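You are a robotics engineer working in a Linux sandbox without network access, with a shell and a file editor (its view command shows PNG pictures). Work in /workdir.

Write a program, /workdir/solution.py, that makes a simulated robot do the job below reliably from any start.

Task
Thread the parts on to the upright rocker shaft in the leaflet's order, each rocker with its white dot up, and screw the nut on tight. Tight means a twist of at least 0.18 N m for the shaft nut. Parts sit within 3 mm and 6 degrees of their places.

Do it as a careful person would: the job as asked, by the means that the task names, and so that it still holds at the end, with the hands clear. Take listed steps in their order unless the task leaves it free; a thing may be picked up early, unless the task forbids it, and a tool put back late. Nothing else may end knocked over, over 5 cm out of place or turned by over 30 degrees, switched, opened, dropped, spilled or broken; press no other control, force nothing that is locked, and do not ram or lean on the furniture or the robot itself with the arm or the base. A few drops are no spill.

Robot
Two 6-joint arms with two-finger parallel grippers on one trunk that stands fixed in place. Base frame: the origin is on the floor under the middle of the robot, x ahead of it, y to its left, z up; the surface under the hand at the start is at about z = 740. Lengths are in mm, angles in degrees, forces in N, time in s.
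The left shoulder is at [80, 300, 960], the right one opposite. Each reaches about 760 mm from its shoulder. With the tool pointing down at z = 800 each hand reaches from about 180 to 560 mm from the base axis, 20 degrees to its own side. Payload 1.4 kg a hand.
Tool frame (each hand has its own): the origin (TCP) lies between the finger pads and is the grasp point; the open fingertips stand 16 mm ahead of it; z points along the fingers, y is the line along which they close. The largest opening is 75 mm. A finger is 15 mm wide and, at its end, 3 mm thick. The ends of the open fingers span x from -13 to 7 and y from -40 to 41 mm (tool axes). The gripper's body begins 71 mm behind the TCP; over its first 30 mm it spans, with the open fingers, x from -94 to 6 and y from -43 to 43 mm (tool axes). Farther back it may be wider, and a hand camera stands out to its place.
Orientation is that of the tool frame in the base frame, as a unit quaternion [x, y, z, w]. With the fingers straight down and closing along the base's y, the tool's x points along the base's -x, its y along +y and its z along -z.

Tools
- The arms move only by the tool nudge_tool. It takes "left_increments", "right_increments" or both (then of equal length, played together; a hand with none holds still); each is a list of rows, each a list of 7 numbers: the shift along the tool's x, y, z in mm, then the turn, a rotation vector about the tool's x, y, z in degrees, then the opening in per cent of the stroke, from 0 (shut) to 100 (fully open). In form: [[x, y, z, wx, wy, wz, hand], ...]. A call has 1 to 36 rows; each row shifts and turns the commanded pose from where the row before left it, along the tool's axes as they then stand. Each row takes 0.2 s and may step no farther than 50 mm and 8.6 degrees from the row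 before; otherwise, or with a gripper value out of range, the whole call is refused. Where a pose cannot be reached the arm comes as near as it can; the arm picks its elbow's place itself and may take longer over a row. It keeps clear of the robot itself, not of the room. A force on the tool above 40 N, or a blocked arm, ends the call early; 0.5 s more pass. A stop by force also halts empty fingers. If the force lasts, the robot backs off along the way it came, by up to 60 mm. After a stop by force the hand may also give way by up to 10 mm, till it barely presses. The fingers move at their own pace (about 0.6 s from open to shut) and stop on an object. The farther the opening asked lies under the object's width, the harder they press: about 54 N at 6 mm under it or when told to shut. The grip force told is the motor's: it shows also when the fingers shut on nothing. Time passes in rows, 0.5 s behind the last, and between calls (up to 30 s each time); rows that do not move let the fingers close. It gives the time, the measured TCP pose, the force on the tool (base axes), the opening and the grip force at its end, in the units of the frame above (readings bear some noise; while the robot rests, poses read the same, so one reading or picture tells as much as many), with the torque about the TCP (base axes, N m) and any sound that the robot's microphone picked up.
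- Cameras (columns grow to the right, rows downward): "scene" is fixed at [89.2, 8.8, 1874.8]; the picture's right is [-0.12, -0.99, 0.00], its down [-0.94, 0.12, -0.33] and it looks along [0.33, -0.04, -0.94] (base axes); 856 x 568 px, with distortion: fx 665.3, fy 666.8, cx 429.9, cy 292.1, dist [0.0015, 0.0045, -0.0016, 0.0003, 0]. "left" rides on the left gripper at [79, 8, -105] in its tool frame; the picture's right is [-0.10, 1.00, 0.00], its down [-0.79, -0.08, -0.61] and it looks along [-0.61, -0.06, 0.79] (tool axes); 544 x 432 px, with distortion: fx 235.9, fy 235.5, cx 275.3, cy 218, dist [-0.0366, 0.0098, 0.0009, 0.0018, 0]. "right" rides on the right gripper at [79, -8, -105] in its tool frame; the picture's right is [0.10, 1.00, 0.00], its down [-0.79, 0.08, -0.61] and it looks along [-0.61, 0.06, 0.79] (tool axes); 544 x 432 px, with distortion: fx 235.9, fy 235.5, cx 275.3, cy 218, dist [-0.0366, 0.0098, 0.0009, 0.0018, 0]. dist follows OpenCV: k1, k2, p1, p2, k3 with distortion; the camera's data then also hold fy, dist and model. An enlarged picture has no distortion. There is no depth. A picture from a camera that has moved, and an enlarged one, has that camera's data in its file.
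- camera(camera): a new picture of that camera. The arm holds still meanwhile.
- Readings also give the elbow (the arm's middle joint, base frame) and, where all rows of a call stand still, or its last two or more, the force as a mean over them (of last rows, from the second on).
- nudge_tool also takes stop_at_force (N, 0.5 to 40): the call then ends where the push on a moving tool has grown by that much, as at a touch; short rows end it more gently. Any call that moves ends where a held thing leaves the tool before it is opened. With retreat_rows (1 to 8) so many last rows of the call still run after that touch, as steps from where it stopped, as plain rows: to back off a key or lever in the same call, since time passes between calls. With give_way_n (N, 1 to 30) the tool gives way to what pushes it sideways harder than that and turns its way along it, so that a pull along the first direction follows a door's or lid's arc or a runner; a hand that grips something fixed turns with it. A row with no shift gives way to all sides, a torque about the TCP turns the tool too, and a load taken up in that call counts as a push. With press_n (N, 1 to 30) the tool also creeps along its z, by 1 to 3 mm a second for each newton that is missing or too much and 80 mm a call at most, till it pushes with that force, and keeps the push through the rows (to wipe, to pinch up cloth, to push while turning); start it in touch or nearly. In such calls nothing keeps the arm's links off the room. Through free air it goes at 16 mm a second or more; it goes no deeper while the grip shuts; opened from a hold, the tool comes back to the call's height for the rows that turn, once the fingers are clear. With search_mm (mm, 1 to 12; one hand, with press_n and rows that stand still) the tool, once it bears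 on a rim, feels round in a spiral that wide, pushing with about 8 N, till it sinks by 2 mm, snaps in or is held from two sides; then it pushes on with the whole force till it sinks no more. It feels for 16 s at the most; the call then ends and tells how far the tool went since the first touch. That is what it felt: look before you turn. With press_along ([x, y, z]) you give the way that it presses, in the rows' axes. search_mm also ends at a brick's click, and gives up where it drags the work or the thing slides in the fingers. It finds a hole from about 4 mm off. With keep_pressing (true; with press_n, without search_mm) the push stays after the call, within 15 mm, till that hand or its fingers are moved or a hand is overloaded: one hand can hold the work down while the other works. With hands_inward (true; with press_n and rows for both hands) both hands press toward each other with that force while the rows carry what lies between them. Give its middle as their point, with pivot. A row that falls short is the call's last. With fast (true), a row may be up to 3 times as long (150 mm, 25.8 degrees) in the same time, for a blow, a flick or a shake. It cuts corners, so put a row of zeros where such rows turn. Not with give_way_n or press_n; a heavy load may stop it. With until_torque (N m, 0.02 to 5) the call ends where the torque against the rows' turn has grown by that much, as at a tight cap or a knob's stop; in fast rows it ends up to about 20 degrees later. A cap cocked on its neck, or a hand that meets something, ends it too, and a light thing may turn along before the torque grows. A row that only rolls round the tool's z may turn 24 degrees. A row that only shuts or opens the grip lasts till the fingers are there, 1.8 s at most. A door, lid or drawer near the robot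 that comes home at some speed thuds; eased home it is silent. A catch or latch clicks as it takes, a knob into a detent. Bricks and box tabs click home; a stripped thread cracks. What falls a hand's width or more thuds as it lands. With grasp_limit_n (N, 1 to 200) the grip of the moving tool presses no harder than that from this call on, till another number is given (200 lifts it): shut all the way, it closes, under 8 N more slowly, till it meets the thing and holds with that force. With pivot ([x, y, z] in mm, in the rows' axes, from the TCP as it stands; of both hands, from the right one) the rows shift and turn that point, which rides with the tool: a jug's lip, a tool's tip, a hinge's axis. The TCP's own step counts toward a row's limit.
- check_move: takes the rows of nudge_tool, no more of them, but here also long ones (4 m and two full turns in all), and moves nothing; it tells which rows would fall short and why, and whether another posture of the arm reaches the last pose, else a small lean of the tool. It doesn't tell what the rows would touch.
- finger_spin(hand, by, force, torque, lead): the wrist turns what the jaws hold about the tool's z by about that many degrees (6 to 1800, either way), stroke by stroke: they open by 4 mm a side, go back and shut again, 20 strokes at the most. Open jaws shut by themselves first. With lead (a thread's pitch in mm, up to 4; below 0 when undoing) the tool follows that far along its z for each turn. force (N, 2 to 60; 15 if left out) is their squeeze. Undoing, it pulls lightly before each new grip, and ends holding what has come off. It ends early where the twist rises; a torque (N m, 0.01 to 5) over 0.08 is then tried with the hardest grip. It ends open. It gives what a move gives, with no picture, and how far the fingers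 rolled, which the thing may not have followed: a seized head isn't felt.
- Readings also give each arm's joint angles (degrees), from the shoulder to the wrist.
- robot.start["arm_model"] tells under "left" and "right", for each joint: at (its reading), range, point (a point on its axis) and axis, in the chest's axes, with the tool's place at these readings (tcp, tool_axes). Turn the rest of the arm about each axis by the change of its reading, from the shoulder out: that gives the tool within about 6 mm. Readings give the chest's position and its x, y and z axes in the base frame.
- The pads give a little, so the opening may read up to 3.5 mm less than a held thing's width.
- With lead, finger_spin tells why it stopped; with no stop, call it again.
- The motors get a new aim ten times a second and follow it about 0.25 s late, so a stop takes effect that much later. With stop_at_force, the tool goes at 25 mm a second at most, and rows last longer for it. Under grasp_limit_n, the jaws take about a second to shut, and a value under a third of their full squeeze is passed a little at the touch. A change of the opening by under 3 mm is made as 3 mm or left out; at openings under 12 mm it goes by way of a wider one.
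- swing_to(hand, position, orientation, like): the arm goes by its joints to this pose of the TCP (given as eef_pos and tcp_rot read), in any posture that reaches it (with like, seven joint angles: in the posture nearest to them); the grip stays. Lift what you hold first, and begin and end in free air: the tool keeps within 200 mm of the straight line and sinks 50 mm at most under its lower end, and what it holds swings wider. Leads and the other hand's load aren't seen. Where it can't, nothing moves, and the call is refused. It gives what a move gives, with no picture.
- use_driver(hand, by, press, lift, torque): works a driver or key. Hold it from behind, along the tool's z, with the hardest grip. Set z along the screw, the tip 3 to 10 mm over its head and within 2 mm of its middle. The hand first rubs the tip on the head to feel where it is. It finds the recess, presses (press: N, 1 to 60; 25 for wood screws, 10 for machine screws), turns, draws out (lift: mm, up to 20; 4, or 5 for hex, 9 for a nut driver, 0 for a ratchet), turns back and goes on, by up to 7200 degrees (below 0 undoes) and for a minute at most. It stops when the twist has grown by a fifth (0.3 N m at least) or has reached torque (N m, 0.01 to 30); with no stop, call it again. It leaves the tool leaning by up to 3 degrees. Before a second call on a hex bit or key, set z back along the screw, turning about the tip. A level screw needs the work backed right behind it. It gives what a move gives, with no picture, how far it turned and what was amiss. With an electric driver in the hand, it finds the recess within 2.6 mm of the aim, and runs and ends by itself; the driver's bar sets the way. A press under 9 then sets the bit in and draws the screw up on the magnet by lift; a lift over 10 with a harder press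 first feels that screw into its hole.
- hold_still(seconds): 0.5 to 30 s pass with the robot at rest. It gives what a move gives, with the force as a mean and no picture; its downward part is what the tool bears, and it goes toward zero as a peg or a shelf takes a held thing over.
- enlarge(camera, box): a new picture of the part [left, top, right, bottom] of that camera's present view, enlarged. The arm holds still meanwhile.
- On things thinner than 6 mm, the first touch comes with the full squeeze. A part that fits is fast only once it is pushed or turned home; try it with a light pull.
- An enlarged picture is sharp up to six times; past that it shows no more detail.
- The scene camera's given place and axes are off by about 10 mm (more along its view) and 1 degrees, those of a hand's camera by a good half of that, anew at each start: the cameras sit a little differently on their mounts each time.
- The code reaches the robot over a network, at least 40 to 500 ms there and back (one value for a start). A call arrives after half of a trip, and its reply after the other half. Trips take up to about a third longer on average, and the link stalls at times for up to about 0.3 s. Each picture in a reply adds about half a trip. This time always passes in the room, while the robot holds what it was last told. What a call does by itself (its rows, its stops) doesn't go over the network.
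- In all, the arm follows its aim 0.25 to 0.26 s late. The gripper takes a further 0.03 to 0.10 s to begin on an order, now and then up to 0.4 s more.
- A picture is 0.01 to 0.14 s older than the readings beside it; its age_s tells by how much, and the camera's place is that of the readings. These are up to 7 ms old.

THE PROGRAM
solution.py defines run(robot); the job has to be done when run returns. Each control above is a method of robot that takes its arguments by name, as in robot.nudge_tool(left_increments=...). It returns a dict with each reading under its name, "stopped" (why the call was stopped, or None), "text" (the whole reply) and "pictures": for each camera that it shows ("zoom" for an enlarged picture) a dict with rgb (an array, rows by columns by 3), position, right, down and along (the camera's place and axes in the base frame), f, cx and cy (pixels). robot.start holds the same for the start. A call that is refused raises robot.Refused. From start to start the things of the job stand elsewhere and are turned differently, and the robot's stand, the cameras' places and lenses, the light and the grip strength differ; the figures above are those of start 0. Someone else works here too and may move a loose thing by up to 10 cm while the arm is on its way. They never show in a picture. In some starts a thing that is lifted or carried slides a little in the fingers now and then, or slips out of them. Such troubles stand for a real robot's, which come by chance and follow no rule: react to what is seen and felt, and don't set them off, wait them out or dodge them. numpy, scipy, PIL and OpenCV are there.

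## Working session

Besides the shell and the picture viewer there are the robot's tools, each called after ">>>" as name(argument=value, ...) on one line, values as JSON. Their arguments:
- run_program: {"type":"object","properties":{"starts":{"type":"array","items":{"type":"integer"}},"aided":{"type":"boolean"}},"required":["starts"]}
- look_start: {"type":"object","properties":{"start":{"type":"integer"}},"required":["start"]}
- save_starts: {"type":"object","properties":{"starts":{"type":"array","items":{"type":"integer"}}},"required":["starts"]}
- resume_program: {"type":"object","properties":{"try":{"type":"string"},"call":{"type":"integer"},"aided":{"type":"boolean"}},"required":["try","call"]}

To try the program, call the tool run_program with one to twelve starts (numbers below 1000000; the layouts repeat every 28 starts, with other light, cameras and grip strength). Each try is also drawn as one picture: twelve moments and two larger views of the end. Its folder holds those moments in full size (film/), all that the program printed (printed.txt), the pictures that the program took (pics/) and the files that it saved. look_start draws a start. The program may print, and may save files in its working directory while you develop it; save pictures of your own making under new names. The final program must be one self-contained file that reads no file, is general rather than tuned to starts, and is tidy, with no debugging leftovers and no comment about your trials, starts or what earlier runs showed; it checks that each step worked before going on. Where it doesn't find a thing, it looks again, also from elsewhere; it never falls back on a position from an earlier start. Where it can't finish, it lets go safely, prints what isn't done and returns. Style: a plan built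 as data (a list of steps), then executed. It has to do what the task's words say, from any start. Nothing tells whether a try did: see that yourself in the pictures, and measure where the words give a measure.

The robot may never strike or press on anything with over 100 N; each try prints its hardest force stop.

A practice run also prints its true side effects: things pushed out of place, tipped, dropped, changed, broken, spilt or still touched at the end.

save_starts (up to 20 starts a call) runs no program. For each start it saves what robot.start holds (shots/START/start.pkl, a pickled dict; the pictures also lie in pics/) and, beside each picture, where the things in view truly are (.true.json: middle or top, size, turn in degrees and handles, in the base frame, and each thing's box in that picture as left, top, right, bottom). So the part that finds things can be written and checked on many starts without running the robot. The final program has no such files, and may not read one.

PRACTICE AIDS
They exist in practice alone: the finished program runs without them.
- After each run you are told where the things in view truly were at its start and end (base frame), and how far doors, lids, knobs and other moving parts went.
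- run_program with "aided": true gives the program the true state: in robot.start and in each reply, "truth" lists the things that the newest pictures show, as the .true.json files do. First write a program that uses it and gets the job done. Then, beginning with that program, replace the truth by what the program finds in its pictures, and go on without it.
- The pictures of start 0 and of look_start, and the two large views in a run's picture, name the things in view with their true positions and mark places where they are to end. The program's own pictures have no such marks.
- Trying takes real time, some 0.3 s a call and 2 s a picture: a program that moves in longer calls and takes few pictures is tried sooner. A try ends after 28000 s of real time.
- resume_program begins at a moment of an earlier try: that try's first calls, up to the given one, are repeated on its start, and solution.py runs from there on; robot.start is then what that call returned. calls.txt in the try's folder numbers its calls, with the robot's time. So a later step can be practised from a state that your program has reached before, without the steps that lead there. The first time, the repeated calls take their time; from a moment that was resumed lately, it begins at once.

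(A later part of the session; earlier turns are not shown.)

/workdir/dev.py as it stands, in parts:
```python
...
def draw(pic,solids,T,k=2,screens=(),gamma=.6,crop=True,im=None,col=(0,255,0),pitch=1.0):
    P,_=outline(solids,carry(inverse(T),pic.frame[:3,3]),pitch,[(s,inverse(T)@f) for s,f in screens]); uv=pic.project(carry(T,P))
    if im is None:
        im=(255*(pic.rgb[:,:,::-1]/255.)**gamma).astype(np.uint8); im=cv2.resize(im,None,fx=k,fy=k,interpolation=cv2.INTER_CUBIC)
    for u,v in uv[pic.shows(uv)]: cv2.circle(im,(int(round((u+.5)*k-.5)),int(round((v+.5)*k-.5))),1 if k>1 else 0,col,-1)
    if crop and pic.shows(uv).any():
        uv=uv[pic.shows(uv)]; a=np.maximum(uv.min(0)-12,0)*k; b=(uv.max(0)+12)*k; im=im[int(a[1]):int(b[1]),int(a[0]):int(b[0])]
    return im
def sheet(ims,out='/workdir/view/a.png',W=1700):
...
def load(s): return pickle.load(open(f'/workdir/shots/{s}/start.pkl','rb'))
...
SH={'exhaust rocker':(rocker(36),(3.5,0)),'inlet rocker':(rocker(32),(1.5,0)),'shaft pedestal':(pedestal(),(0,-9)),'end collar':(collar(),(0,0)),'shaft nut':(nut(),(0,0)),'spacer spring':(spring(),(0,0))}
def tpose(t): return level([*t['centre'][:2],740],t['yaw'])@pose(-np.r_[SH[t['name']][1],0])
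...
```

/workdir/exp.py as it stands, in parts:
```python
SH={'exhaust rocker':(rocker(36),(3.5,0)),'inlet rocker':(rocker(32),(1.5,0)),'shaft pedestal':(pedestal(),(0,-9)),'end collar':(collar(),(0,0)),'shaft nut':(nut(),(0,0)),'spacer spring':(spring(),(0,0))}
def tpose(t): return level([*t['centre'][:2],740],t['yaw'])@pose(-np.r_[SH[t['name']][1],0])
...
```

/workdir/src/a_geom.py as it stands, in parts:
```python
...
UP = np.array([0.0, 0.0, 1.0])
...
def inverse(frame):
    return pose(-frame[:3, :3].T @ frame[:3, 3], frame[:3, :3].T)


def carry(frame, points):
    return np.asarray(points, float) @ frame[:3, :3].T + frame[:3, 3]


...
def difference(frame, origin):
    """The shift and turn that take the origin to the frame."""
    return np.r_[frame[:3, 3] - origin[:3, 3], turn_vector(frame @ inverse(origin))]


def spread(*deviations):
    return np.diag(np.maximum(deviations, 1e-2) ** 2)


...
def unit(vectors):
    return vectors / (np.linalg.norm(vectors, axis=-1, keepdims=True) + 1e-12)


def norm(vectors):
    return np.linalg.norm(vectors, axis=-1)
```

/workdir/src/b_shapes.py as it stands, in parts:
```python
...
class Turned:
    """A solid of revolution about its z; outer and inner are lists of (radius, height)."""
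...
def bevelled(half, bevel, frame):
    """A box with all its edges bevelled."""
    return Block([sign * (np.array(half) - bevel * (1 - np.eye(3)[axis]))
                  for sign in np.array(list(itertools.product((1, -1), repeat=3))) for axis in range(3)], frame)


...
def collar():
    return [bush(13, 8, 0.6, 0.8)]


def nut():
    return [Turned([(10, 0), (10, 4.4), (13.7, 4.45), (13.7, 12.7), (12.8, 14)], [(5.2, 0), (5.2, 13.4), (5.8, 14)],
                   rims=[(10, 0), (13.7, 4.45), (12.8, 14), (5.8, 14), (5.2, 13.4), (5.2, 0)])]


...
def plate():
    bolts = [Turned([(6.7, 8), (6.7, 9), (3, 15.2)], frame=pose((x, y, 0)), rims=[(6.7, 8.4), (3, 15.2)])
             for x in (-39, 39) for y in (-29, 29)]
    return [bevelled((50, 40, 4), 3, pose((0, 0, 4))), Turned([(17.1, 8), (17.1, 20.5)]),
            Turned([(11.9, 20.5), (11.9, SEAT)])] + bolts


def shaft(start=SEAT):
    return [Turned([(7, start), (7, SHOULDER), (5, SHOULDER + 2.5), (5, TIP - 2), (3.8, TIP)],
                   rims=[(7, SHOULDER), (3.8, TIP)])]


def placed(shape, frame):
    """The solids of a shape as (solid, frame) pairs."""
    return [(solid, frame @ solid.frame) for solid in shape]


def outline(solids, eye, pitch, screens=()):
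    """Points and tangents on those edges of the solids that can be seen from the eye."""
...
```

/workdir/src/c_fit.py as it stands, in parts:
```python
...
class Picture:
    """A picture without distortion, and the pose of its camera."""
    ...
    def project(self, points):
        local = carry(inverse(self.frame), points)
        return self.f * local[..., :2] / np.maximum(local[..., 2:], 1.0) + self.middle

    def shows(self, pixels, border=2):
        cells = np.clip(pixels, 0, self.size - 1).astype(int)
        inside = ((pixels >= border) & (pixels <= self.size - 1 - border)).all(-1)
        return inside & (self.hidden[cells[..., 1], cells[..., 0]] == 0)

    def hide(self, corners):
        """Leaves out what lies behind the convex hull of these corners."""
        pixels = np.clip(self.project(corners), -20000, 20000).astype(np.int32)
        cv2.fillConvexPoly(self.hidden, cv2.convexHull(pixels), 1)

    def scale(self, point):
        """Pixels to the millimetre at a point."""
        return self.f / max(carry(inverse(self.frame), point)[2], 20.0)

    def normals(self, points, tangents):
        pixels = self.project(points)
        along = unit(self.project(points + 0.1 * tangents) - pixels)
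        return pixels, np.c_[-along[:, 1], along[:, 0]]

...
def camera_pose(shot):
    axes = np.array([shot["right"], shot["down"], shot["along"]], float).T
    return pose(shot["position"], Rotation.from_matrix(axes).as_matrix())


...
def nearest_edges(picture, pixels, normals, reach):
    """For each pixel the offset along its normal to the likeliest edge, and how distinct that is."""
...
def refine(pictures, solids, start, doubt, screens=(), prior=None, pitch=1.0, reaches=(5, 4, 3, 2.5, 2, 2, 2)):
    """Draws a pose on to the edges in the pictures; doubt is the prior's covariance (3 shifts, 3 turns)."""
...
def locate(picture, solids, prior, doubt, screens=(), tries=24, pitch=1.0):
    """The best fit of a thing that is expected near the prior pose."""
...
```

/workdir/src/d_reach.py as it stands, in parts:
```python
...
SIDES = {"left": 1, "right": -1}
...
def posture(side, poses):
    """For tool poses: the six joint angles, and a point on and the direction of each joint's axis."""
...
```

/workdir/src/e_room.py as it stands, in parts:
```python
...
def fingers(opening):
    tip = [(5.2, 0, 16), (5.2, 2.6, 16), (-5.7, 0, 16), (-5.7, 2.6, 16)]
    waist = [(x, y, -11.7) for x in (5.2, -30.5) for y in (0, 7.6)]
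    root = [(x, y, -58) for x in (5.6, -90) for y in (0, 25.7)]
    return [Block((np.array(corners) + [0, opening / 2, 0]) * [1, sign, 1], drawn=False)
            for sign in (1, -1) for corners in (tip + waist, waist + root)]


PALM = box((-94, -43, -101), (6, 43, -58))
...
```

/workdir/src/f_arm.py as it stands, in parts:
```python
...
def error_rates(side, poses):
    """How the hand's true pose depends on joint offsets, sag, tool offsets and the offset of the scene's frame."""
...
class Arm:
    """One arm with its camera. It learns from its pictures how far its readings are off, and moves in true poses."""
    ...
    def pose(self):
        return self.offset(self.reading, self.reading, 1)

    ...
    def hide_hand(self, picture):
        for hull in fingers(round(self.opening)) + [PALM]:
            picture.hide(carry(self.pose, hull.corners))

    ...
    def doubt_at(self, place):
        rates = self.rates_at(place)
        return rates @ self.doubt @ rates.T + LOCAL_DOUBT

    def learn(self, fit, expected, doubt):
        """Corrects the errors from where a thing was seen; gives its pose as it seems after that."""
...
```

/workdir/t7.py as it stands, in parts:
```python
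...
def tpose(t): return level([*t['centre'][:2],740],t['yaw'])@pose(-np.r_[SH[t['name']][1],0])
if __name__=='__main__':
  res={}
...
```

```bash
cd /workdir && cat > t10.py <<'E'
from dev import *
class Fixed:
    frame=np.eye(4)
    def __init__(s,p,t): s.e=[(p,t)]
    def edges(s,eye,pitch): return s.e
    def holds(s,p): return np.zeros(p.shape[:-1],bool)
def scene_fit(pic,objs,tool,pitch=1.5):
    eye=pic.frame[:3,3]; O=pose(eye+pic.frame[:3,2]*150); PP=[];TT=[]
    for shape,F in objs:
        if norm(F[:3,3]-eye)>480 or carry(inverse(pic.frame),F[:3,3])[2]<40: continue
        p,t=outline(placed(shape,np.eye(4)),carry(inverse(F),eye),pitch*norm(F[:3,3]-eye)/200); p=carry(F,p); k=(carry(inverse(pic.frame),p)[:,2]>40)&pic.shows(pic.project(p),-15); PP.append(p[k]); TT.append(t[k]@F[:3,:3].T)
    S=placed([Fixed(carry(inverse(O),np.vstack(PP)),np.vstack(TT))],np.eye(4))
    return S,O
if __name__=='__main__':
  res={}
  for s in map(int,sys.argv[1:]):
    P,T,T2,out=pickle.load(open(f'runs/011_start{s}/kin.pkl','rb'))
    objs=[(SH[t['name']][0],tpose(t)) for t in T if any(t['centre']==u['centre'] for u in T2)]+[(plate(),P)]
    for h in('left','right'):
        arm=Arm.__new__(Arm); arm.side=SIDES[h]; arm.error=np.zeros(17); arm.doubt=spread(1.5, 2, 2, 2.5, 2, 2, 0.6, 0.6, 3, 3, 3, 0.7, 0.7, 0.7, 2,2,2); arm.opening=75; L=[]
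        for ps in (0,1):
          for n,(name,mt,told,sh,z,F,lead) in enumerate(out):
            if name!=h or (ps==0 and n%26>9): continue
            arm.reading=camera_pose(sh)@inverse(told); pic=Picture(sh,arm.pose@mt); arm.hide_hand(pic); S,O=scene_fit(pic,objs,arm.pose); D=arm.doubt_at(O[:3,3])+spread(2,2,2,.4,.4,.4)
            first=np.trace(D[3:,3:])>3
            f=locate(pic,S,O,D,tries=60 if first else 10); f=refine([pic],S,f.frame,spread(9,9,9,3,3,3),reaches=(2,2,2,2,1.5,1.5)); true=O@inverse(f.frame)@arm.pose
            if f.quality>.5: arm.learn(f,O,D)
            if ps: L.append((arm.reading,true,f.quality,F,lead,np.sqrt(np.diag(f.doubt)),n))
        res[s,h]=L; print(s,h,np.round([x[2] for x in L],2))
    pickle.dump({k:v for k,v in res.items() if k[0]==s},open(f'kin_{s}.pkl','wb'))
E
(time python3 t10.py 2 12) > o1.txt 2>&1 & (python3 t10.py 14) > o2.txt 2>&1; wait; cat o1.txt o2.txt
cat > t11.py <<'E'
from dev import *
for s in (2,12,14):
  for (s,h),L in pickle.load(open(f'kin_{s}.pkl','rb')).items():
    L=[x for x in L if x[2]>.55 and x[5][:3].max()<1.]
    A=np.vstack([error_rates(SIDES[h],x[0]) for x in L]); b=np.concatenate([difference(x[1],x[0]) for x in L]); w=np.tile([1,1,1,4,4,4],len(L)); sd=np.array([1.5, 2, 2, 2.5, 2, 2, 0.6, 0.6, 3, 3, 3, 0.7, 0.7, 0.7, 2,2,2])
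    r=least_squares(lambda x:np.r_[(A@x-b)*w,x/sd],np.zeros(17),loss='soft_l1'); e=(A@r.x-b).reshape(-1,6); print(s,h,len(L),'rms',e.std(0),'max',np.abs(e).max(0)); print('    ',r.x.round(1))
    if (s,h)==(2,'left'):
        for x,ee in zip(L,e): print('   ',posture(1,x[0])[0].round(),difference(x[1],x[0]).round(1),ee.round(1),x[4].round(1))
E
python3 t11.py
```

```text
2 left [0.62 0.71 0.67 0.7  0.67 0.69 0.72 0.64 0.7  0.66 0.71 0.77 0.74 0.67 0.68 0.73 0.66 0.71 0.4  0.71 0.65 0.71 0.69 0.69 0.72 0.73]
2 right [0.61 0.6  0.64 0.68 0.66 0.61 0.64 0.61 0.67 0.66 0.66 0.66 0.62 0.66 0.66 0.68 0.68 0.56 0.6  0.66 0.69 0.61 0.6  0.62 0.67 0.65]
12 left [0.61 0.72 0.65 0.68 0.6  0.74 0.6  0.65 0.69 0.69 0.62 0.7  0.63 0.55 0.65 0.69 0.7  0.68 0.67 0.71 0.65 0.81 0.69 0.67 0.68 0.71]
12 right [0.67 0.61 0.64 0.67 0.68 0.63 0.62 0.64 0.74 0.59 0.75 0.6  0.7  0.81 0.67 0.6  0.74 0.6  0.63 0.59 0.63 0.65 0.74 0.71 0.61 0.71]

real	0m40.249s
user	0m39.492s
sys	0m0.297s
14 left [0.53 0.69 0.6  0.65 0.62 0.67 0.6  0.67 0.54 0.68 0.67 0.62 0.6  0.58 0.66 0.53 0.61 0.6  0.59 0.63 0.68 0.66 0.63 0.69 0.64 0.76]
14 right [0.59 0.64 0.56 0.6  0.62 0.65 0.66 0.65 0.58 0.7  0.67 0.69 0.62 0.59 0.7  0.66 0.89 0.62 0.72 0.61 0.63 0.7  0.72 0.61 0.66 0.71]
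2 left 24 rms [1.14 1.26 1.56 0.52 0.41 0.25] max [2.23 2.98 4.33 1.61 1.17 0.58]
     [ 0.1 -0.   0.1 -1.5  0.2 -1.8  0.4  0.9  2.  -0.3 -1.4 -0.  -0.1 -0.2 -5.6  0.1  1.2]
    [ 39. -15. 147.   5.  92.   2.] [-2.9 -0.2  3.4 -1.8 -0.1  1.4] [-1.8 -1.  -0.4 -0.1 -0.3  0.4] [-0.6  0.4 -2.9  0.2  0.1 -0. ]
    [ 29.   7.  98.  54.  76. -32.] [-4.5 -2.2  1.6 -0.6 -0.7  2.1] [ 1.5  2.5 -0.5 -0.3  0.2 -0. ] [ 0.9  0.5  0.  -0.   0.3 -0.3]
    [ 39.   7. 102.  43.  94.   7.] [-2.3 -1.2  1.4 -1.6 -0.2  1.8] [-1.6 -0.6 -0.1  0.1 -0.4  0.2] [-0.3 -0.7 -2.7  0.1  0.   0.3]
    [ 26.   4. 118.  37.  76. -32.] [-3.4 -1.5  1.9 -0.6 -0.5  2.1] [ 0.2  2.  -0.4 -0.3  0.  -0.1] [-0.1  0.8  1.8 -0.7 -0.4 -0.3]
    [ 53.   3. 119.  26. 123.  42.] [-6.9 -2.9 -1.3 -2.2 -1.5  1.5] [ 2.2 -0.8  2.8 -0.1  0.6  0.2] [ 0.3 -1.5  0.7  0.3 -0.   0.3]
    [ 54.  26.  80.  70. 110.  80.] [-3.6 -5.5 -0.8 -1.4 -1.1  2.1] [ 1.2 -0.3  1.   0.1 -0.1 -0.1] [ 0.3 -0.3 -1.3 -0.1  0.5  0.1]
    [ 22.  17.  93.  63.  77. -62.] [-3.4 -1.4  1.6 -0.1 -1.   2.4] [ 1.4  3.  -0.9 -0.4  0.3 -0.3] [ 1.   0.1 -1.6  0.3  0.2  0.1]
    [ 49. -11. 129.  25. 109.  23.] [-3.8 -3.4  2.6 -1.8 -0.1  1.5] [-1.1  0.6 -0.4 -0.3 -0.5  0.3] [-1.1  0.4  1.8 -0.1 -0.4  0.1]
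    [59. 53. 58. 61. 91.  5.] [-2.3 -0.9 -4.2 -0.4 -0.6  2.5] [-2.  -1.3  3.1 -0.7  0.1 -0.4] [-3.  -1.7 -4.1  0.4  0.5 -0. ]
    [ 27.  38.  81.  34. 103.  25.] [-4.  -3.1  0.5 -1.6 -1.6  2.1] [ 0.5  1.2 -0.6  0.3  0.5 -0.1] [ 0.2  3.3 -7.2  0.3  0.4  0.4]
    [ 25.  56.  51.  63.  84. -32.] [-2.9  2.2 -0.5 -0.8 -1.3  2.4] [-0.3 -1.5 -0.6  0.2  0.6 -0.3] [-1.4 -1.8 -4.7  0.1  0.3 -0.3]
    [  3.   3. 137.  42.  68. -95.] [-0.6  4.4  3.5  0.1 -0.7  2.1] [-0.1 -0.8 -1.8 -0.1 -0.1 -0.1] [-2.3 -2.5 -3.2 -0.2  0.4 -0.4]
    [ 58.  46.  69.  58.  70. -72.] [-2.6  0.3 -2.6  0.5 -0.3  1.8] [ 1.4 -0.5  1.9 -1.   0.2  0.3] [ 0.6  1.  -3.8  0.6 -0.  -0.1]
    [ 19.  23. 105.  36.  97.  23.] [-2.7 -2.4  0.6 -1.2 -1.9  1.8] [0.1 0.5 0.4 0.4 0.6 0.3] [ 4.2 -0.4 -1.2 -0.1 -0.6  0.3]
    [ 18.  22. 111.  25.  84. -14.] [-3.  -2.   0.1 -0.9 -1.6  1.9] [-0.4  2.   1.3 -0.   0.7  0.2] [ 0.9  0.8  2.7 -0.3 -0.4 -0.1]
    [  9.   2. 137.  32.  88.  -9.] [-2.1 -1.5  2.7 -0.7 -1.4  2.4] [-0.2  0.9 -0.8  0.3 -0.1 -0.2] [ 4.5  0.8 -0.7 -0.  -0.7  0.2]
    [ 24.  51.  65.  50.  79. -38.] [-2.7  2.8 -0.  -1.  -1.2  2.4] [-0.5 -1.6 -0.8  0.3  0.6 -0.3] [ 0.9 -2.2 -4.4  0.1  0.1 -0.6]
    [25. 49. 60. 54. 90. -1.] [-5.5 -1.3 -0.9 -1.2 -2.   2.2] [ 2.1  0.6 -0.   0.4  1.2 -0. ] [-0.6  1.9 -7.3 -0.3  0.8 -0.1]
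    [ 66.  27. 106.  10. 113.  29.] [-4.3 -1.4 -1.4 -1.4  0.1  1.5] [-1.2 -1.4  2.6 -0.8 -0.1  0.3] [-1.   1.1 -5.4  0.6 -0.1  0.2]
    [25. 52. 64. 50. 95. 17.] [-4.  -1.8 -0.9 -1.3 -1.9  2.2] [ 0.8  0.3 -0.   0.6  0.9 -0.1] [ 2.4  1.3 -4.  -0.2 -0.3  0.5]
    [ 11.  27. 101.  46.  60. -77.] [-2.   3.3  2.   0.  -0.5  2.5] [ 0.1 -0.2 -1.8 -0.2  0.3 -0.6] [-3.7 -2.6 -6.7 -0.   0.6 -0.6]
    [ 38.   0. 139.  24. 129.  64.] [-2.3 -4.6  1.7 -1.2 -2.2  1.8] [ 0.1 -0.1  0.3 -0.6  0.2 -0.1] [ 0.6  0.1 -0.5 -0.1 -0.2  0.1]
    [  4. -17. 154.  16.  78. -22.] [-3.1  0.1  3.8 -1.4 -0.9  1.9] [-0.1  0.5 -1.   0.6 -0.2  0.1] [ 5.2  0.3  0.5 -0.2 -0.4  0.4]
    [67. 53. 61. 38. 92.  4.] [-4.2 -1.  -5.3  0.3 -0.1  2. ] [-0.7 -0.5  4.3 -1.6  0.3  0. ] [-2.4 -0.3 -5.2  0.7  0.3 -0.2]
2 right 24 rms [1.02 1.1  0.75 0.34 0.2  0.25] max [3.   2.23 2.25 0.75 0.87 0.47]
     [ 0.6 -1.3  1.5 -3.3 -1.9  0.6  0.7  0.7  1.7 -0.  -1.   0.6  0.1  0.1 -7.7  1.6  1.5]
12 left 24 rms [0.77 0.93 0.52 0.23 0.29 0.25] max [2.39 2.52 1.32 0.59 1.13 0.47]
     [ -0.5  -0.9   1.   -3.8   2.    0.4   0.6   0.2   1.6   0.1  -2.8  -0.1   0.1   0.  -11.1  -5.2   0.5]
12 right 21 rms [0.89 0.91 1.12 0.44 0.44 0.27] max [2.06 2.65 2.67 1.08 1.64 0.63]
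     [-0.6 -0.6  0.7  2.4  2.2  3.3  1.   1.   1.2  0.8 -3.5  0.  -0.1  0.2 13.5 -5.3 -4.4]
14 left 20 rms [0.94 1.29 1.04 0.38 0.3  0.24] max [2.04 2.7  2.71 1.35 0.76 0.47]
     [-0.4  0.2  0.6  1.1  1.4  0.3  0.2  1.2  1.2 -0.3 -2.6  0.2 -0.2  0.1  8.6 -1.7  0.3]
14 right 24 rms [0.91 1.23 1.48 0.34 0.33 0.27] max [1.72 3.06 3.88 0.9  0.76 0.79]
     [ 0.6 -1.2  1.2 -1.4 -2.3  0.1  1.1  0.5  1.9  0.6 -1.1  0.2 -0.5 -0.  -1.7  4.5  0.2]
```

```bash
cd /workdir && cat > t11.py <<'E'
from dev import *
def basis(side,T,F,lead):
    q,pts,ax=posture(side,T); tcp=T[:3,3]; R=T[:3,:3]
    def rot(a,p): return np.r_[np.radians(np.cross(a,tcp-p)),a]
    J=np.array([rot(a,p) for a,p in zip(ax,pts)]); I=np.eye(3); Z=np.zeros(3)
    com=[(pts[1]+pts[2])/2,(pts[2]+pts[3])/2,pts[4],tcp-R@[44,0,90]]; ms=[1.4,1.0,.7,.9]
    tau=np.array([0]+[sum(mm*np.cross(c-pts[i],[0,0,-9.8e-3])@ax[i] for c,mm in list(zip(com,ms))[min(i-1,3):]) for i in range(1,6)])
    q0=q-[30,25,100,40,90,0]; dq=np.linalg.solve(J.T,lead)
    return {'joints':J*2,'tool':np.r_[np.c_[R.T,0*R]*3,np.c_[0*R,R.T]*.7],'world':np.c_[I,0*I]*10,'tilt':np.array([rot(I[i],pts[0]) for i in (0,1)])*1,
      'lever':J[1:3]*(norm(pts[4,:2]-pts[1:3,:2])[:,None]/300-.8)*.6,'sag':(J*tau[:,None])[1:]*.4,'gain':J*q0[:,None]*.02,
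      'harm':np.r_[J*np.sin(np.radians(q))[:,None],J*np.cos(np.radians(q))[:,None]]*.7,
      'len':np.array([np.r_[unit(pts[2]-pts[1]),Z],np.r_[unit(pts[3]-pts[2]),Z],np.r_[unit(pts[4]-pts[3]),Z],np.r_[np.cross(ax[1],UP),Z],np.r_[ax[1],Z]])*2,
      'skew':np.array([rot(np.cross(ax[1],UP),pts[1]),rot(unit(pts[2]-pts[1]),pts[2]),rot(unit(pts[3]-pts[2]),pts[3]),rot(np.cross(ax[1],unit(pts[3]-pts[2])),pts[3]),rot(np.cross(ax[3],ax[4]),pts[4])])*.7,
      'lash':J*np.clip(dq/.3,-1,1)[:,None]*.3}
D={}
for s in (2,12,14): D.update(pickle.load(open(f'kin_{s}.pkl','rb')))
for keys in ('joints tool world lever','joints tool world tilt','joints tool world tilt sag','joints tool world gain','joints tool world harm','joints tool world sag len','joints tool world sag skew','joints tool world sag lash','joints tool world sag gain','joints tool world sag tilt gain lash','joints tool world sag tilt gain lash len skew harm'):
    E=[];X=[]
    for (s,h),L in D.items():
        L=[x for x in L if x[2]>.55 and x[5][:3].max()<1.]
        A=np.array([np.vstack([basis(SIDES[h],x[0],x[3],x[4])[k] for k in keys.split()]).T for x in L]); b=np.array([difference(x[1],x[0]) for x in L]); w=np.array([1,1,1,5,5,5])/.6
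        for i in range(len(L)):
            a=np.delete(A*w[:,None],i,0).reshape(-1,A.shape[2]); x=np.linalg.solve(a.T@a+np.eye(a.shape[1]),a.T@np.delete(b*w,i,0).ravel()); E.append(A[i]@x-b[i])
        X.append(x)
    print(keys,np.std(E,0))
    if keys in('joints tool world tilt sag','joints tool world sag tilt gain lash'): print(np.round(X,1))
E
python3 t11.py
```

```text
joints tool world lever [1.15 1.32 1.29 0.44 0.37 0.27]
joints tool world tilt [1.27 1.32 1.23 0.37 0.32 0.23]
joints tool world tilt sag [1.16 1.26 1.09 0.35 0.34 0.24]
[[ 0.1  0.6 -0.3 -0.9 -0.2 -1.   0.6  0.   0.2  0.2 -0.2 -0.4 -0.7  0.1  0.4  0.3 -1.1 -0.   0.3  0.2  1.6  0. ]
 [ 0.3 -0.2  0.4 -1.7 -0.8  0.4  0.8 -0.   0.5  0.7  0.   0.1 -0.9  0.1  0.5 -0.  -0.8  0.1  0.2  0.5  1.4 -0. ]
 [-0.1 -1.1  0.8 -1.9  0.7  0.2  0.6  0.1 -0.7  0.2 -0.   0.1 -1.1 -0.7  0.   0.7 -0.1  0.3 -0.3  0.9  0.1  0. ]
 [-0.4  0.1 -0.2  1.2  1.4  1.6  0.1  0.3 -1.3  0.2 -0.2  0.5  1.2 -0.6 -0.5 -0.1 -0.9  0.1  0.4 -0.4  1.6  0. ]
 [-0.1 -0.2 -0.2  0.7  0.6  0.2  0.4 -0.1 -0.8  0.4 -0.6  0.1  0.9 -0.3 -0.1  0.3 -0.1  0.1  0.5 -0.1  0.6 -0. ]
 [ 0.2 -0.6  0.4 -0.5 -0.9  0.1  0.7  0.1  0.   0.1 -0.9  0.  -0.2  0.5 -0.  -0.4 -0.6  0.2  0.1  0.6  1.4  0. ]]
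joints tool world gain [1.25 1.29 1.35 0.44 0.38 0.29]
joints tool world harm [1.27 1.3  1.4  0.44 0.38 0.29]
joints tool world sag len [1.1  1.31 1.32 0.45 0.36 0.27]
joints tool world sag skew [1.15 1.34 1.31 0.45 0.38 0.23]
joints tool world sag lash [1.05 1.15 1.3  0.44 0.39 0.26]
joints tool world sag gain [1.17 1.32 1.32 0.44 0.38 0.29]
joints tool world sag tilt gain lash [1.   1.02 1.09 0.35 0.36 0.23]
[[ 0.1  0.8 -0.6 -0.7 -0.1 -1.   0.3  0.1  0.1  0.2 -0.3 -0.4 -0.9  0.2  0.2 -0.1  0.4 -0.5  0.6  0.   0.2 -1.1  0.2  0.1 -0.1 -0.5 -0.4 -0.  -0.6 -0.1 -0.   0.2 -0.3 -0.1]
 [ 0.2 -0.5  0.8 -1.8 -0.8  0.3  0.7 -0.1  0.4  0.7 -0.   0.1 -0.9  0.2  0.5  0.3 -0.   0.8  0.6 -0.   0.  -0.8  0.1 -0.7 -0.2  0.   0.2  0.  -0.7  0.   0.1 -0.  -0.2 -0. ]
 [-0.1 -0.7  0.8 -2.1  0.8  0.2  0.6  0.  -0.8  0.1 -0.1  0.1 -1.1 -0.6  0.2  0.1 -0.3  1.6  0.   0.   0.7 -0.1  0.   0.3  0.1  0.4 -0.  -0.  -0.6 -0.1 -0.1 -0.2 -0.1 -0.2]
 [-0.3  1.1 -1.2  1.6  1.4  1.6  0.1  0.3 -0.9  0.2 -0.3  0.5  1.2 -0.7 -0.5 -0.5  1.3 -2.4  0.5  0.  -0.  -0.9 -0.1  1.5 -0.1 -0.8  0.4  0.  -0.4 -0.2 -0.2 -0.4 -0.1 -0.3]
 [-0.1  0.3 -0.2  0.5  0.6  0.2  0.4 -0.2 -0.7  0.3 -0.8  0.1  1.  -0.3  0.1 -0.2  0.7  0.6  0.  -0.   0.3 -0.2 -0.2  1.   0.3  0.5 -0.3 -0.1 -0.5 -0.2 -0.   0.1 -0.  -0.3]
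 [ 0.2 -0.   0.5 -0.6 -0.9  0.1  0.6  0.1  0.1  0.1 -1.2  0.  -0.2  0.6  0.1 -0.1  0.1  1.   0.   0.  -0.4 -0.7  0.1  0.6 -0.2 -0.   0.5  0.2 -0.5  0.  -0.  -0.1 -0.5 -0.2]]
joints tool world sag tilt gain lash len skew harm [0.89 1.05 1.08 0.38 0.36 0.23]
```

```bash
cd /workdir && cat > t12.py <<'E'
from dev import *
def zooms():
    for s in (2,12,14):
        P,T,T2,out=pickle.load(open(f'runs/011_start{s}/kin.pkl','rb')); K=pickle.load(open(f'kin_{s}.pkl','rb'))
        T=[t for t in T if any(t['centre']==u['centre'] for u in T2)]
        for (s,h),L in K.items():
            for read,true,q,F,lead,sd,n in L:
                name,mt,told,sh,z,_,_=out[n]
                if q<.55 or sd[:3].max()>1: continue
                for pic in [Picture(sh,true@mt)]+([Picture(dict(rgb=z[0],f=z[1],cx=z[2][0],cy=z[2][1]),true@mt)] if z else []):
                    for hull in fingers(77)+[PALM]: pic.hide(carry(true,hull.corners))
                    yield s,pic,P,T
if __name__=='__main__':
    ims=[]
    for s,pic,P,T in zooms():
        if pic.f<300: continue
        top=carry(P,[0,0,215]); uv=pic.project(top)
        if pic.shows(uv,30) and carry(inverse(pic.frame),top)[2]>40:
            im=draw(pic,placed(shaft(150),np.eye(4)),P,k=2,pitch=1.5); ims.append(im); print(s,pic.scale(top))
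    for s,pic,P,T in zooms():
        if pic.f<300: continue
        for t in T:
            c=np.array(t['centre'])
            if t['name']=='shaft nut' and pic.shows(pic.project(c),30) and pic.scale(c)>2.2 and carry(inverse(pic.frame),c)[2]>40: ims.append(draw(pic,placed(nut(),np.eye(4)),tpose(t),k=3,pitch=1.5))
    sheet(ims)
E
python3 t12.py | tr '\n' ' '
```

```text
2 4.665117011945291 12 5.114767985320861 12 3.919765339116504 
```

View /workdir/view/a.png

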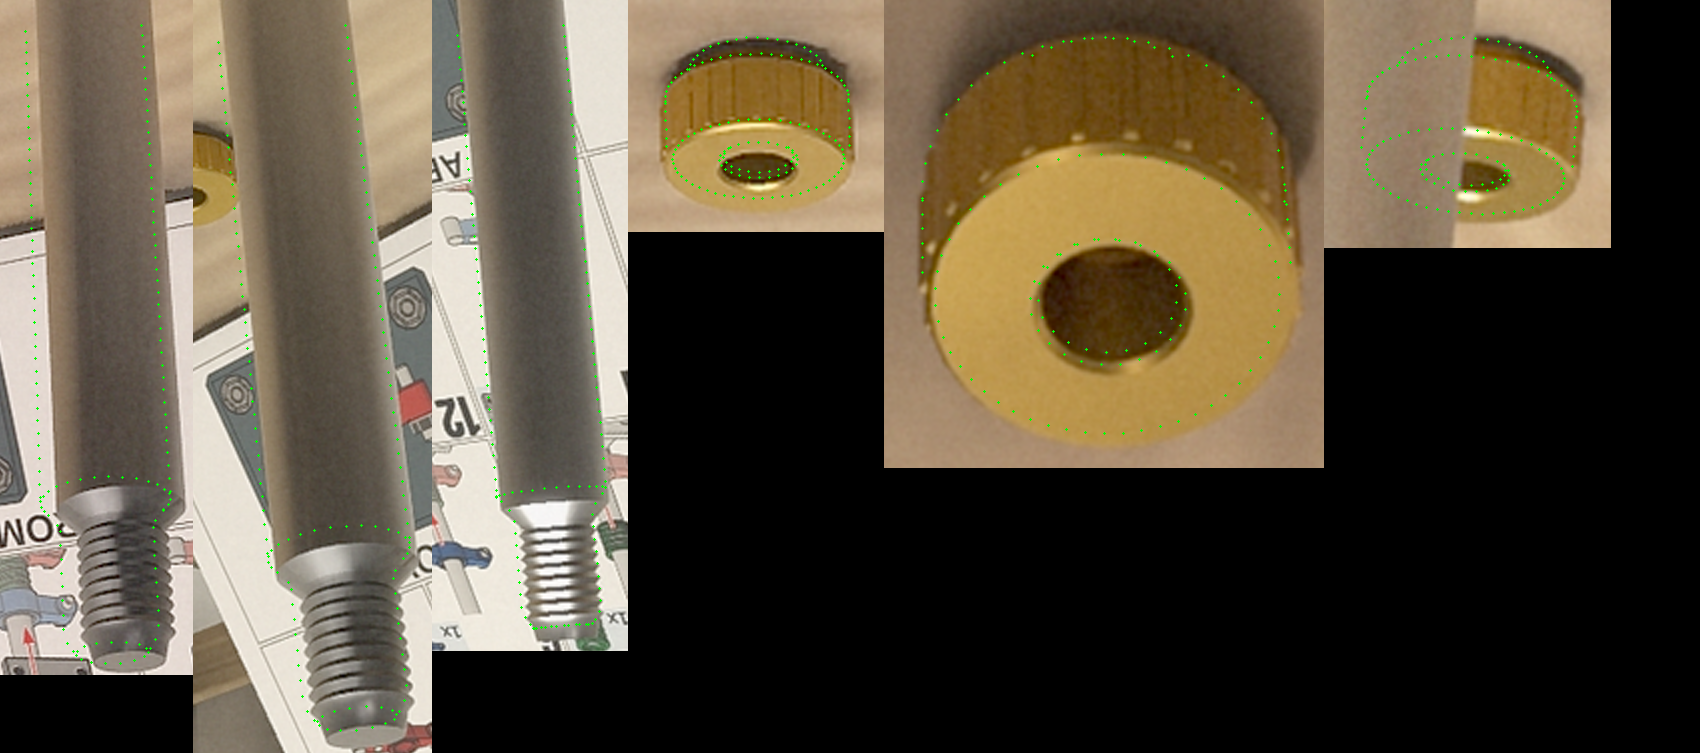

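```bash
cd /workdir && cat > t13.py <<'E'
from t12 import *
I=np.eye(4)
def nutp(R,Rt,zb,zt,rb,rh,rc): return [Turned([(rb,0),(rb,zb),(R,zb+.05),(R,zt),(Rt,14)],[(rh,0),(rh,13.4),(rc,14)],rims=[(rb,0),(R,zb+.05),(Rt,14),(rh,13.4),(rh,0)])]
def colp(R,b,rh,c): return [Turned([(R-b,0),(R,b),(R,8-b),(R-b,8)],[(rh+c,0),(rh,c),(rh,8-c),(rh+c,8)],rims=[(R,b),(R-b/2,8-b/2),(rh+c/2,8-c/2),(rh,c)])]
def sprp(R,rh,lo,hi): return [Turned([(R,lo),(R,hi)],[(rh,lo),(rh,hi)])]
def shp(R,sh,rs,c,tip,rt,ch): return [Turned([(R,100),(R,sh),(rs,sh+c),(rs,tip-ch),(rt,tip)],rims=[(R,sh),(rt,tip)])]
def plp(a,b,h,bv,r1,h1,r2,h2,bx,by): return [bevelled((a,b,h/2),bv,pose((0,0,h/2))),Turned([(r1,h),(r1,h1)]),Turned([(r2,h1),(r2,h2)])]+[Turned([(6.7,8),(6.7,9),(3,15.2)],frame=pose((x,y,0)),rims=[(6.7,8.4),(3,15.2)]) for x in(-bx,bx) for y in(-by,by)]
Z=list(zooms())
def views(name,minscale):
    for s,pic,P,T in Z:
        for F in ([tpose(t) for t in T if t['name']==name] if name in SH else [P]):
            c=carry(F,[0,0,215 if name=='shaft' else 7])
            if pic.shows(pic.project(c),25) and pic.scale(c)>minscale and carry(inverse(pic.frame),c)[2]>60: yield pic,F,c
def tune(name,build,x,minscale,scr=()):
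    x=np.array(x,float); V=[list(v) for v in views(name,minscale)]; x0=x.copy(); keep=[]
    for v in V:
        pic,F,c=v; O=pose(c); S=placed(build(*x),inverse(O)@F); f=locate(pic,S,O,spread(.8,.8,.5,.2,.2,.2),tries=2); v.append(f.frame@inverse(O))
        if f.quality>.5: keep.append(v)
    V=keep
    for it in range(6):
        H=np.eye(len(x))*2.; g=(x0-x)*2.
        for v in V:
            pic,F,c,C=v; G=C@F; eye=carry(inverse(G),pic.frame[:3,3]); p,t=outline(placed(build(*x),I),eye,1.,scr); uv,n=pic.normals(carry(G,p),t@G[:3,:3].T); k=pic.shows(uv,4); uv,n,p=uv[k],n[k],p[k]
            off,d=nearest_edges(pic,uv,n,2.5); w=d/(1+(off/1.)**2)/4; J=[]
            for i in range(len(x)):
                y=x.copy(); y[i]+=.02; allp=np.vstack([carry(s.frame,e[0]) for s in build(*y) for e in s.edges(carry(inverse(s.frame),eye),.02 if 0 else 1.)]); _,j=cKDTree(allp).query(p); dd=((pic.project(carry(G,allp[j]))-uv)*n).sum(1)/.02; J.append(np.where(norm(allp[j]-p)<.06,dd,0))
            for i in range(3): J.append(((pic.project(carry(G,p)+np.eye(3)[i]*.01)-uv)*n).sum(1)/.01)
            J=np.array(J).T; A=(J.T*w)@J; b=(J.T*w)@off; m=len(x); Pn=np.diag([1,1,2.])*1.; sh=carry(C,c)-c
            Ai=np.linalg.inv(A[m:,m:]+Pn); H+=A[:m,:m]-A[:m,m:]@Ai@A[m:,:m]; g+=b[:m]-A[:m,m:]@Ai@(b[m:]-Pn@sh); v[3]=pose(Ai@(b[m:]-Pn@sh))@C
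        x=x+np.linalg.solve(H,g)
    print(name,len(V),x,'sd',np.sqrt(np.diag(np.linalg.inv(H))))
def bias(name,shape,minscale):
    o=[]
    for pic,F,c in views(name,minscale):
        O=pose(c); S=placed(shape,inverse(O)@F); w=unit(c-pic.frame[:3,3]); D=spread(1,1,1,.3,.3,.5); f=locate(pic,S,O,D,tries=2); D[:3,:3]+=np.outer(w,w)*64; f=refine([pic],S,f.frame,D,prior=O,reaches=(2,)*7)
        if f.quality>.55: o.append((f.frame[:3,3]-c)@w/norm(c-pic.frame[:3,3])*100)
    print(name,len(o),'depth bias %',np.median(o).round(2),'sd',np.std(o).round(2))
if __name__=='__main__':
    for n in SH: bias(n,SH[n][0],1.8)
    bias('shaft',shaft(100),1.5); bias('plate',plate(),1.)
    tune('shaft nut',nutp,[14,13.2,4.4,12.7,10,5.2,5.8],1.2)
    tune('end collar',colp,[13,.6,7.4,.8],1.2)
    tune('spacer spring',sprp,[10.7,7.7,.3,19.7],1.2)
    tune('shaft',shp,[7,213.5,5,2.5,231,3.8,2],1.3)
    tune('plate',plp,[50,40,8,3,17.1,20.5,11.9,30,39,29],1.,placed(shaft(),I))
E
time python3 t13.py
```

```text
exhaust rocker 17 depth bias % -0.21 sd 0.5
inlet rocker 21 depth bias % -0.05 sd 0.43
shaft pedestal 23 depth bias % -0.19 sd 0.5
end collar 0 depth bias % nan sd nan
shaft nut 8 depth bias % -3.85 sd 0.81
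spacer spring 9 depth bias % 0.78 sd 0.5
shaft 3 depth bias % 0.62 sd 0.65
plate 23 depth bias % -0.23 sd 0.8
shaft nut 9 [14.34 13.62  3.98 12.7  10.25  5.44  5.8 ] sd [0.06 0.05 0.1  0.71 0.17 0.08 0.71]
end collar 7 [12.79  0.35  7.06  1.31] sd [0.08 0.13 0.17 0.25]
spacer spring 31 [10.69  7.48  0.43 19.46] sd [0.02 0.07 0.22 0.2 ]
shaft 4 [  6.92 213.61   4.7    2.31 230.64   3.78   2.5 ] sd [0.03 0.31 0.07 0.3  0.3  0.13 0.56]
plate 23 [50.65 40.51  6.58  3.13 17.01 19.6  11.78 25.97 39.52 29.42] sd [0.05 0.05 0.06 0.03 0.04 0.08 0.05 0.1  0.07 0.07]
numpy/_core/fromnumeric.py:3860: RuntimeWarning: Mean of empty slice.
  return _methods._mean(a, axis=axis, dtype=dtype,
numpy/_core/_methods.py:144: RuntimeWarning: invalid value encountered in scalar divide
  ret = ret.dtype.type(ret / rcount)
numpy/_core/_methods.py:222: RuntimeWarning: Degrees of freedom <= 0 for slice
  ret = _var(a, axis=axis, dtype=dtype, out=out, ddof=ddof,
numpy/_core/_methods.py:180: RuntimeWarning: invalid value encountered in divide
  arrmean = um.true_divide(arrmean, div, out=arrmean,
numpy/_core/_methods.py:214: RuntimeWarning: invalid value encountered in scalar divide
  ret = ret.dtype.type(ret / rcount)

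real	0m27.489s
user	0m26.493s
sys	0m1.486s
```

```bash
cd /workdir && cat > t14.py <<'E'
from t13 import *
V=sorted(views('plate',1.),key=lambda v:-v[0].scale(v[2])); ims=[]
S=plp(50.65,40.51,6.58,3.13,17.01,19.6,11.78,25.97,39.52,29.42)
for pic,F,c in V[:3]:
    k=int(round(5.5/pic.scale(c))); ims.append(draw(pic,placed(S,I),F,k=k,pitch=2.5))
V=sorted(views('end collar',1.),key=lambda v:-v[0].scale(v[2]))
for pic,F,c in V[:3]:
    k=int(round(7/pic.scale(c))); ims.append(draw(pic,placed(collar(),I),F,k=k,pitch=2.5))
sheet(ims,W=1500)
E
python3 t14.py
```

```text
(no output)
```

View /workdir/view/a.png

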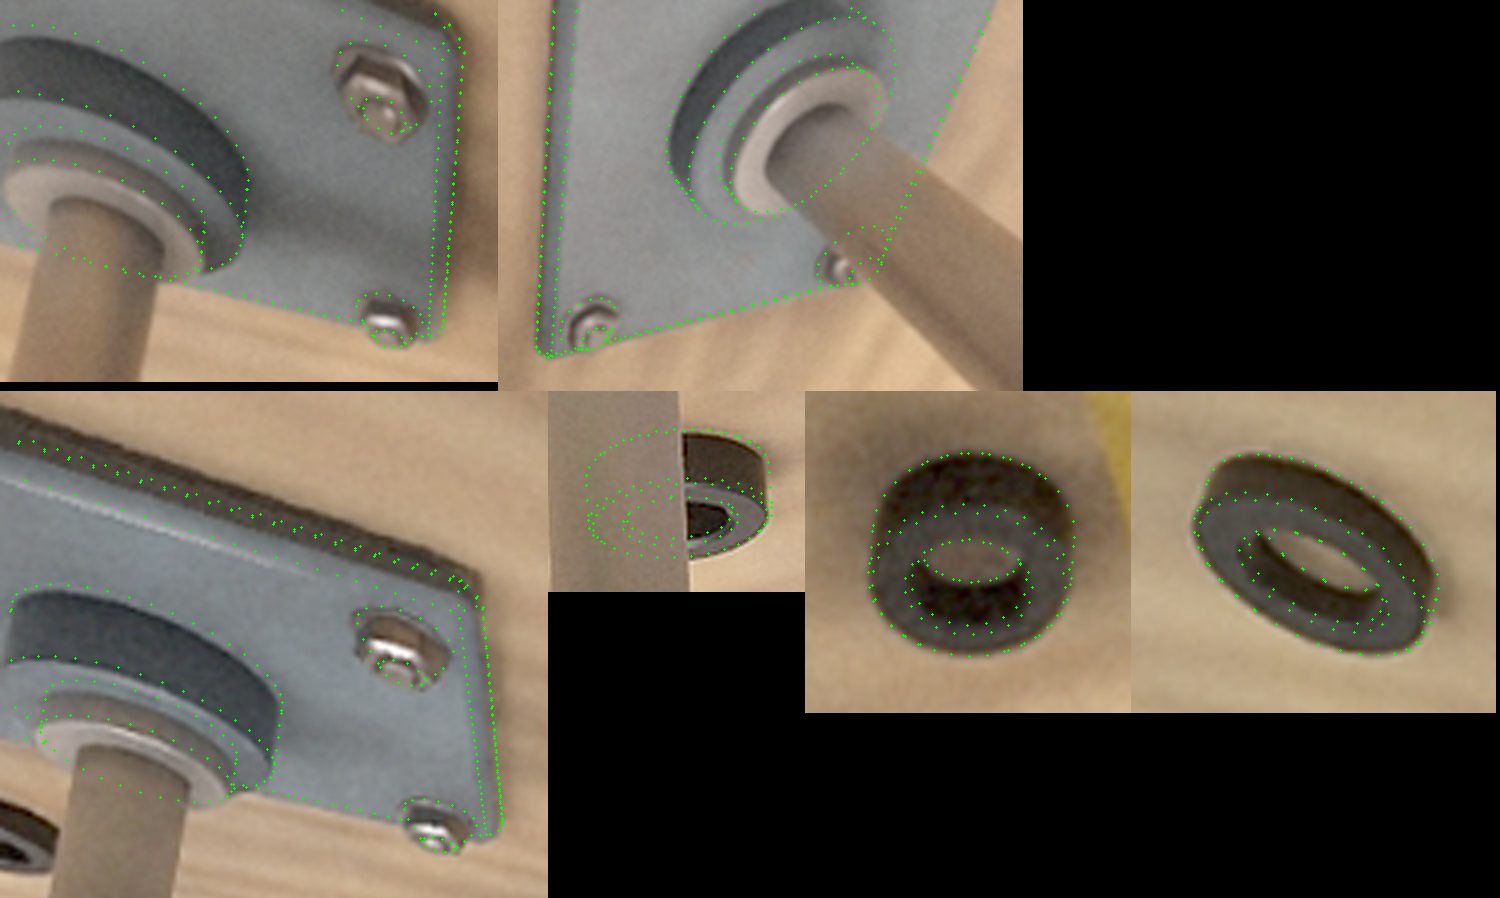

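```bash
cd /workdir && cat > t14.py <<'E'
import t13
from t13 import *
def plp(a,b,h,bv,r1,h1,r2,h2,bx,by,rb,hb,hc): return [bevelled((a,b,h/2),bv,pose((0,0,h/2))),Turned([(r1,h),(r1,h1)]),Turned([(r2,h1),(r2,h2)])]+[Turned([(rb,h),(rb,hb),(2.8,hb+.1),(2.8,hc)],frame=pose((x,y,0)),rims=[(rb,h),(rb,hb),(2.8,hc)]) for x in(-bx,bx) for y in(-by,by)]
s=open('t13.py').read()
for x in ([50,40,10,2.5,17,24,12,30,39,29,6.2,15,17],[50,40,12,2.5,17,26,12,30,39,29,6.2,17,19]):
    tune('plate',plp,x,1.,placed(shaft(),I)); bias('plate',plp(*x),1.)
V=sorted(views('plate',1.),key=lambda v:-v[0].scale(v[2])); ims=[]
for x in ([50,40,10,2.5,17,24,12,30,39,29,6.2,15,17],[50,40,12,2.5,17,26,12,30,39,29,6.2,17,19]):
  for pic,F,c in V[:3]:
    k=int(round(5.5/pic.scale(c))); ims.append(draw(pic,placed(plp(*x),I),F,k=k,pitch=2.5))
sheet(ims,W=1600)
E
python3 t14.py
```

```text
plate 23 [49.59 39.57 11.36  2.56 16.71 24.39 11.67 30.41 38.55 28.69  5.64 16.78 19.44] sd [0.05 0.04 0.07 0.03 0.04 0.09 0.09 0.1  0.06 0.05 0.04 0.09 0.13]
plate 23 depth bias % 0.45 sd 0.68
plate 23 [49.6  39.59 11.53  2.51 16.72 24.58 11.62 30.61 38.58 28.79  5.79 17.01 19.68] sd [0.05 0.04 0.07 0.03 0.06 0.09 0.05 0.1  0.06 0.05 0.04 0.09 0.13]
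plate 23 depth bias % 0.94 sd 0.64
```

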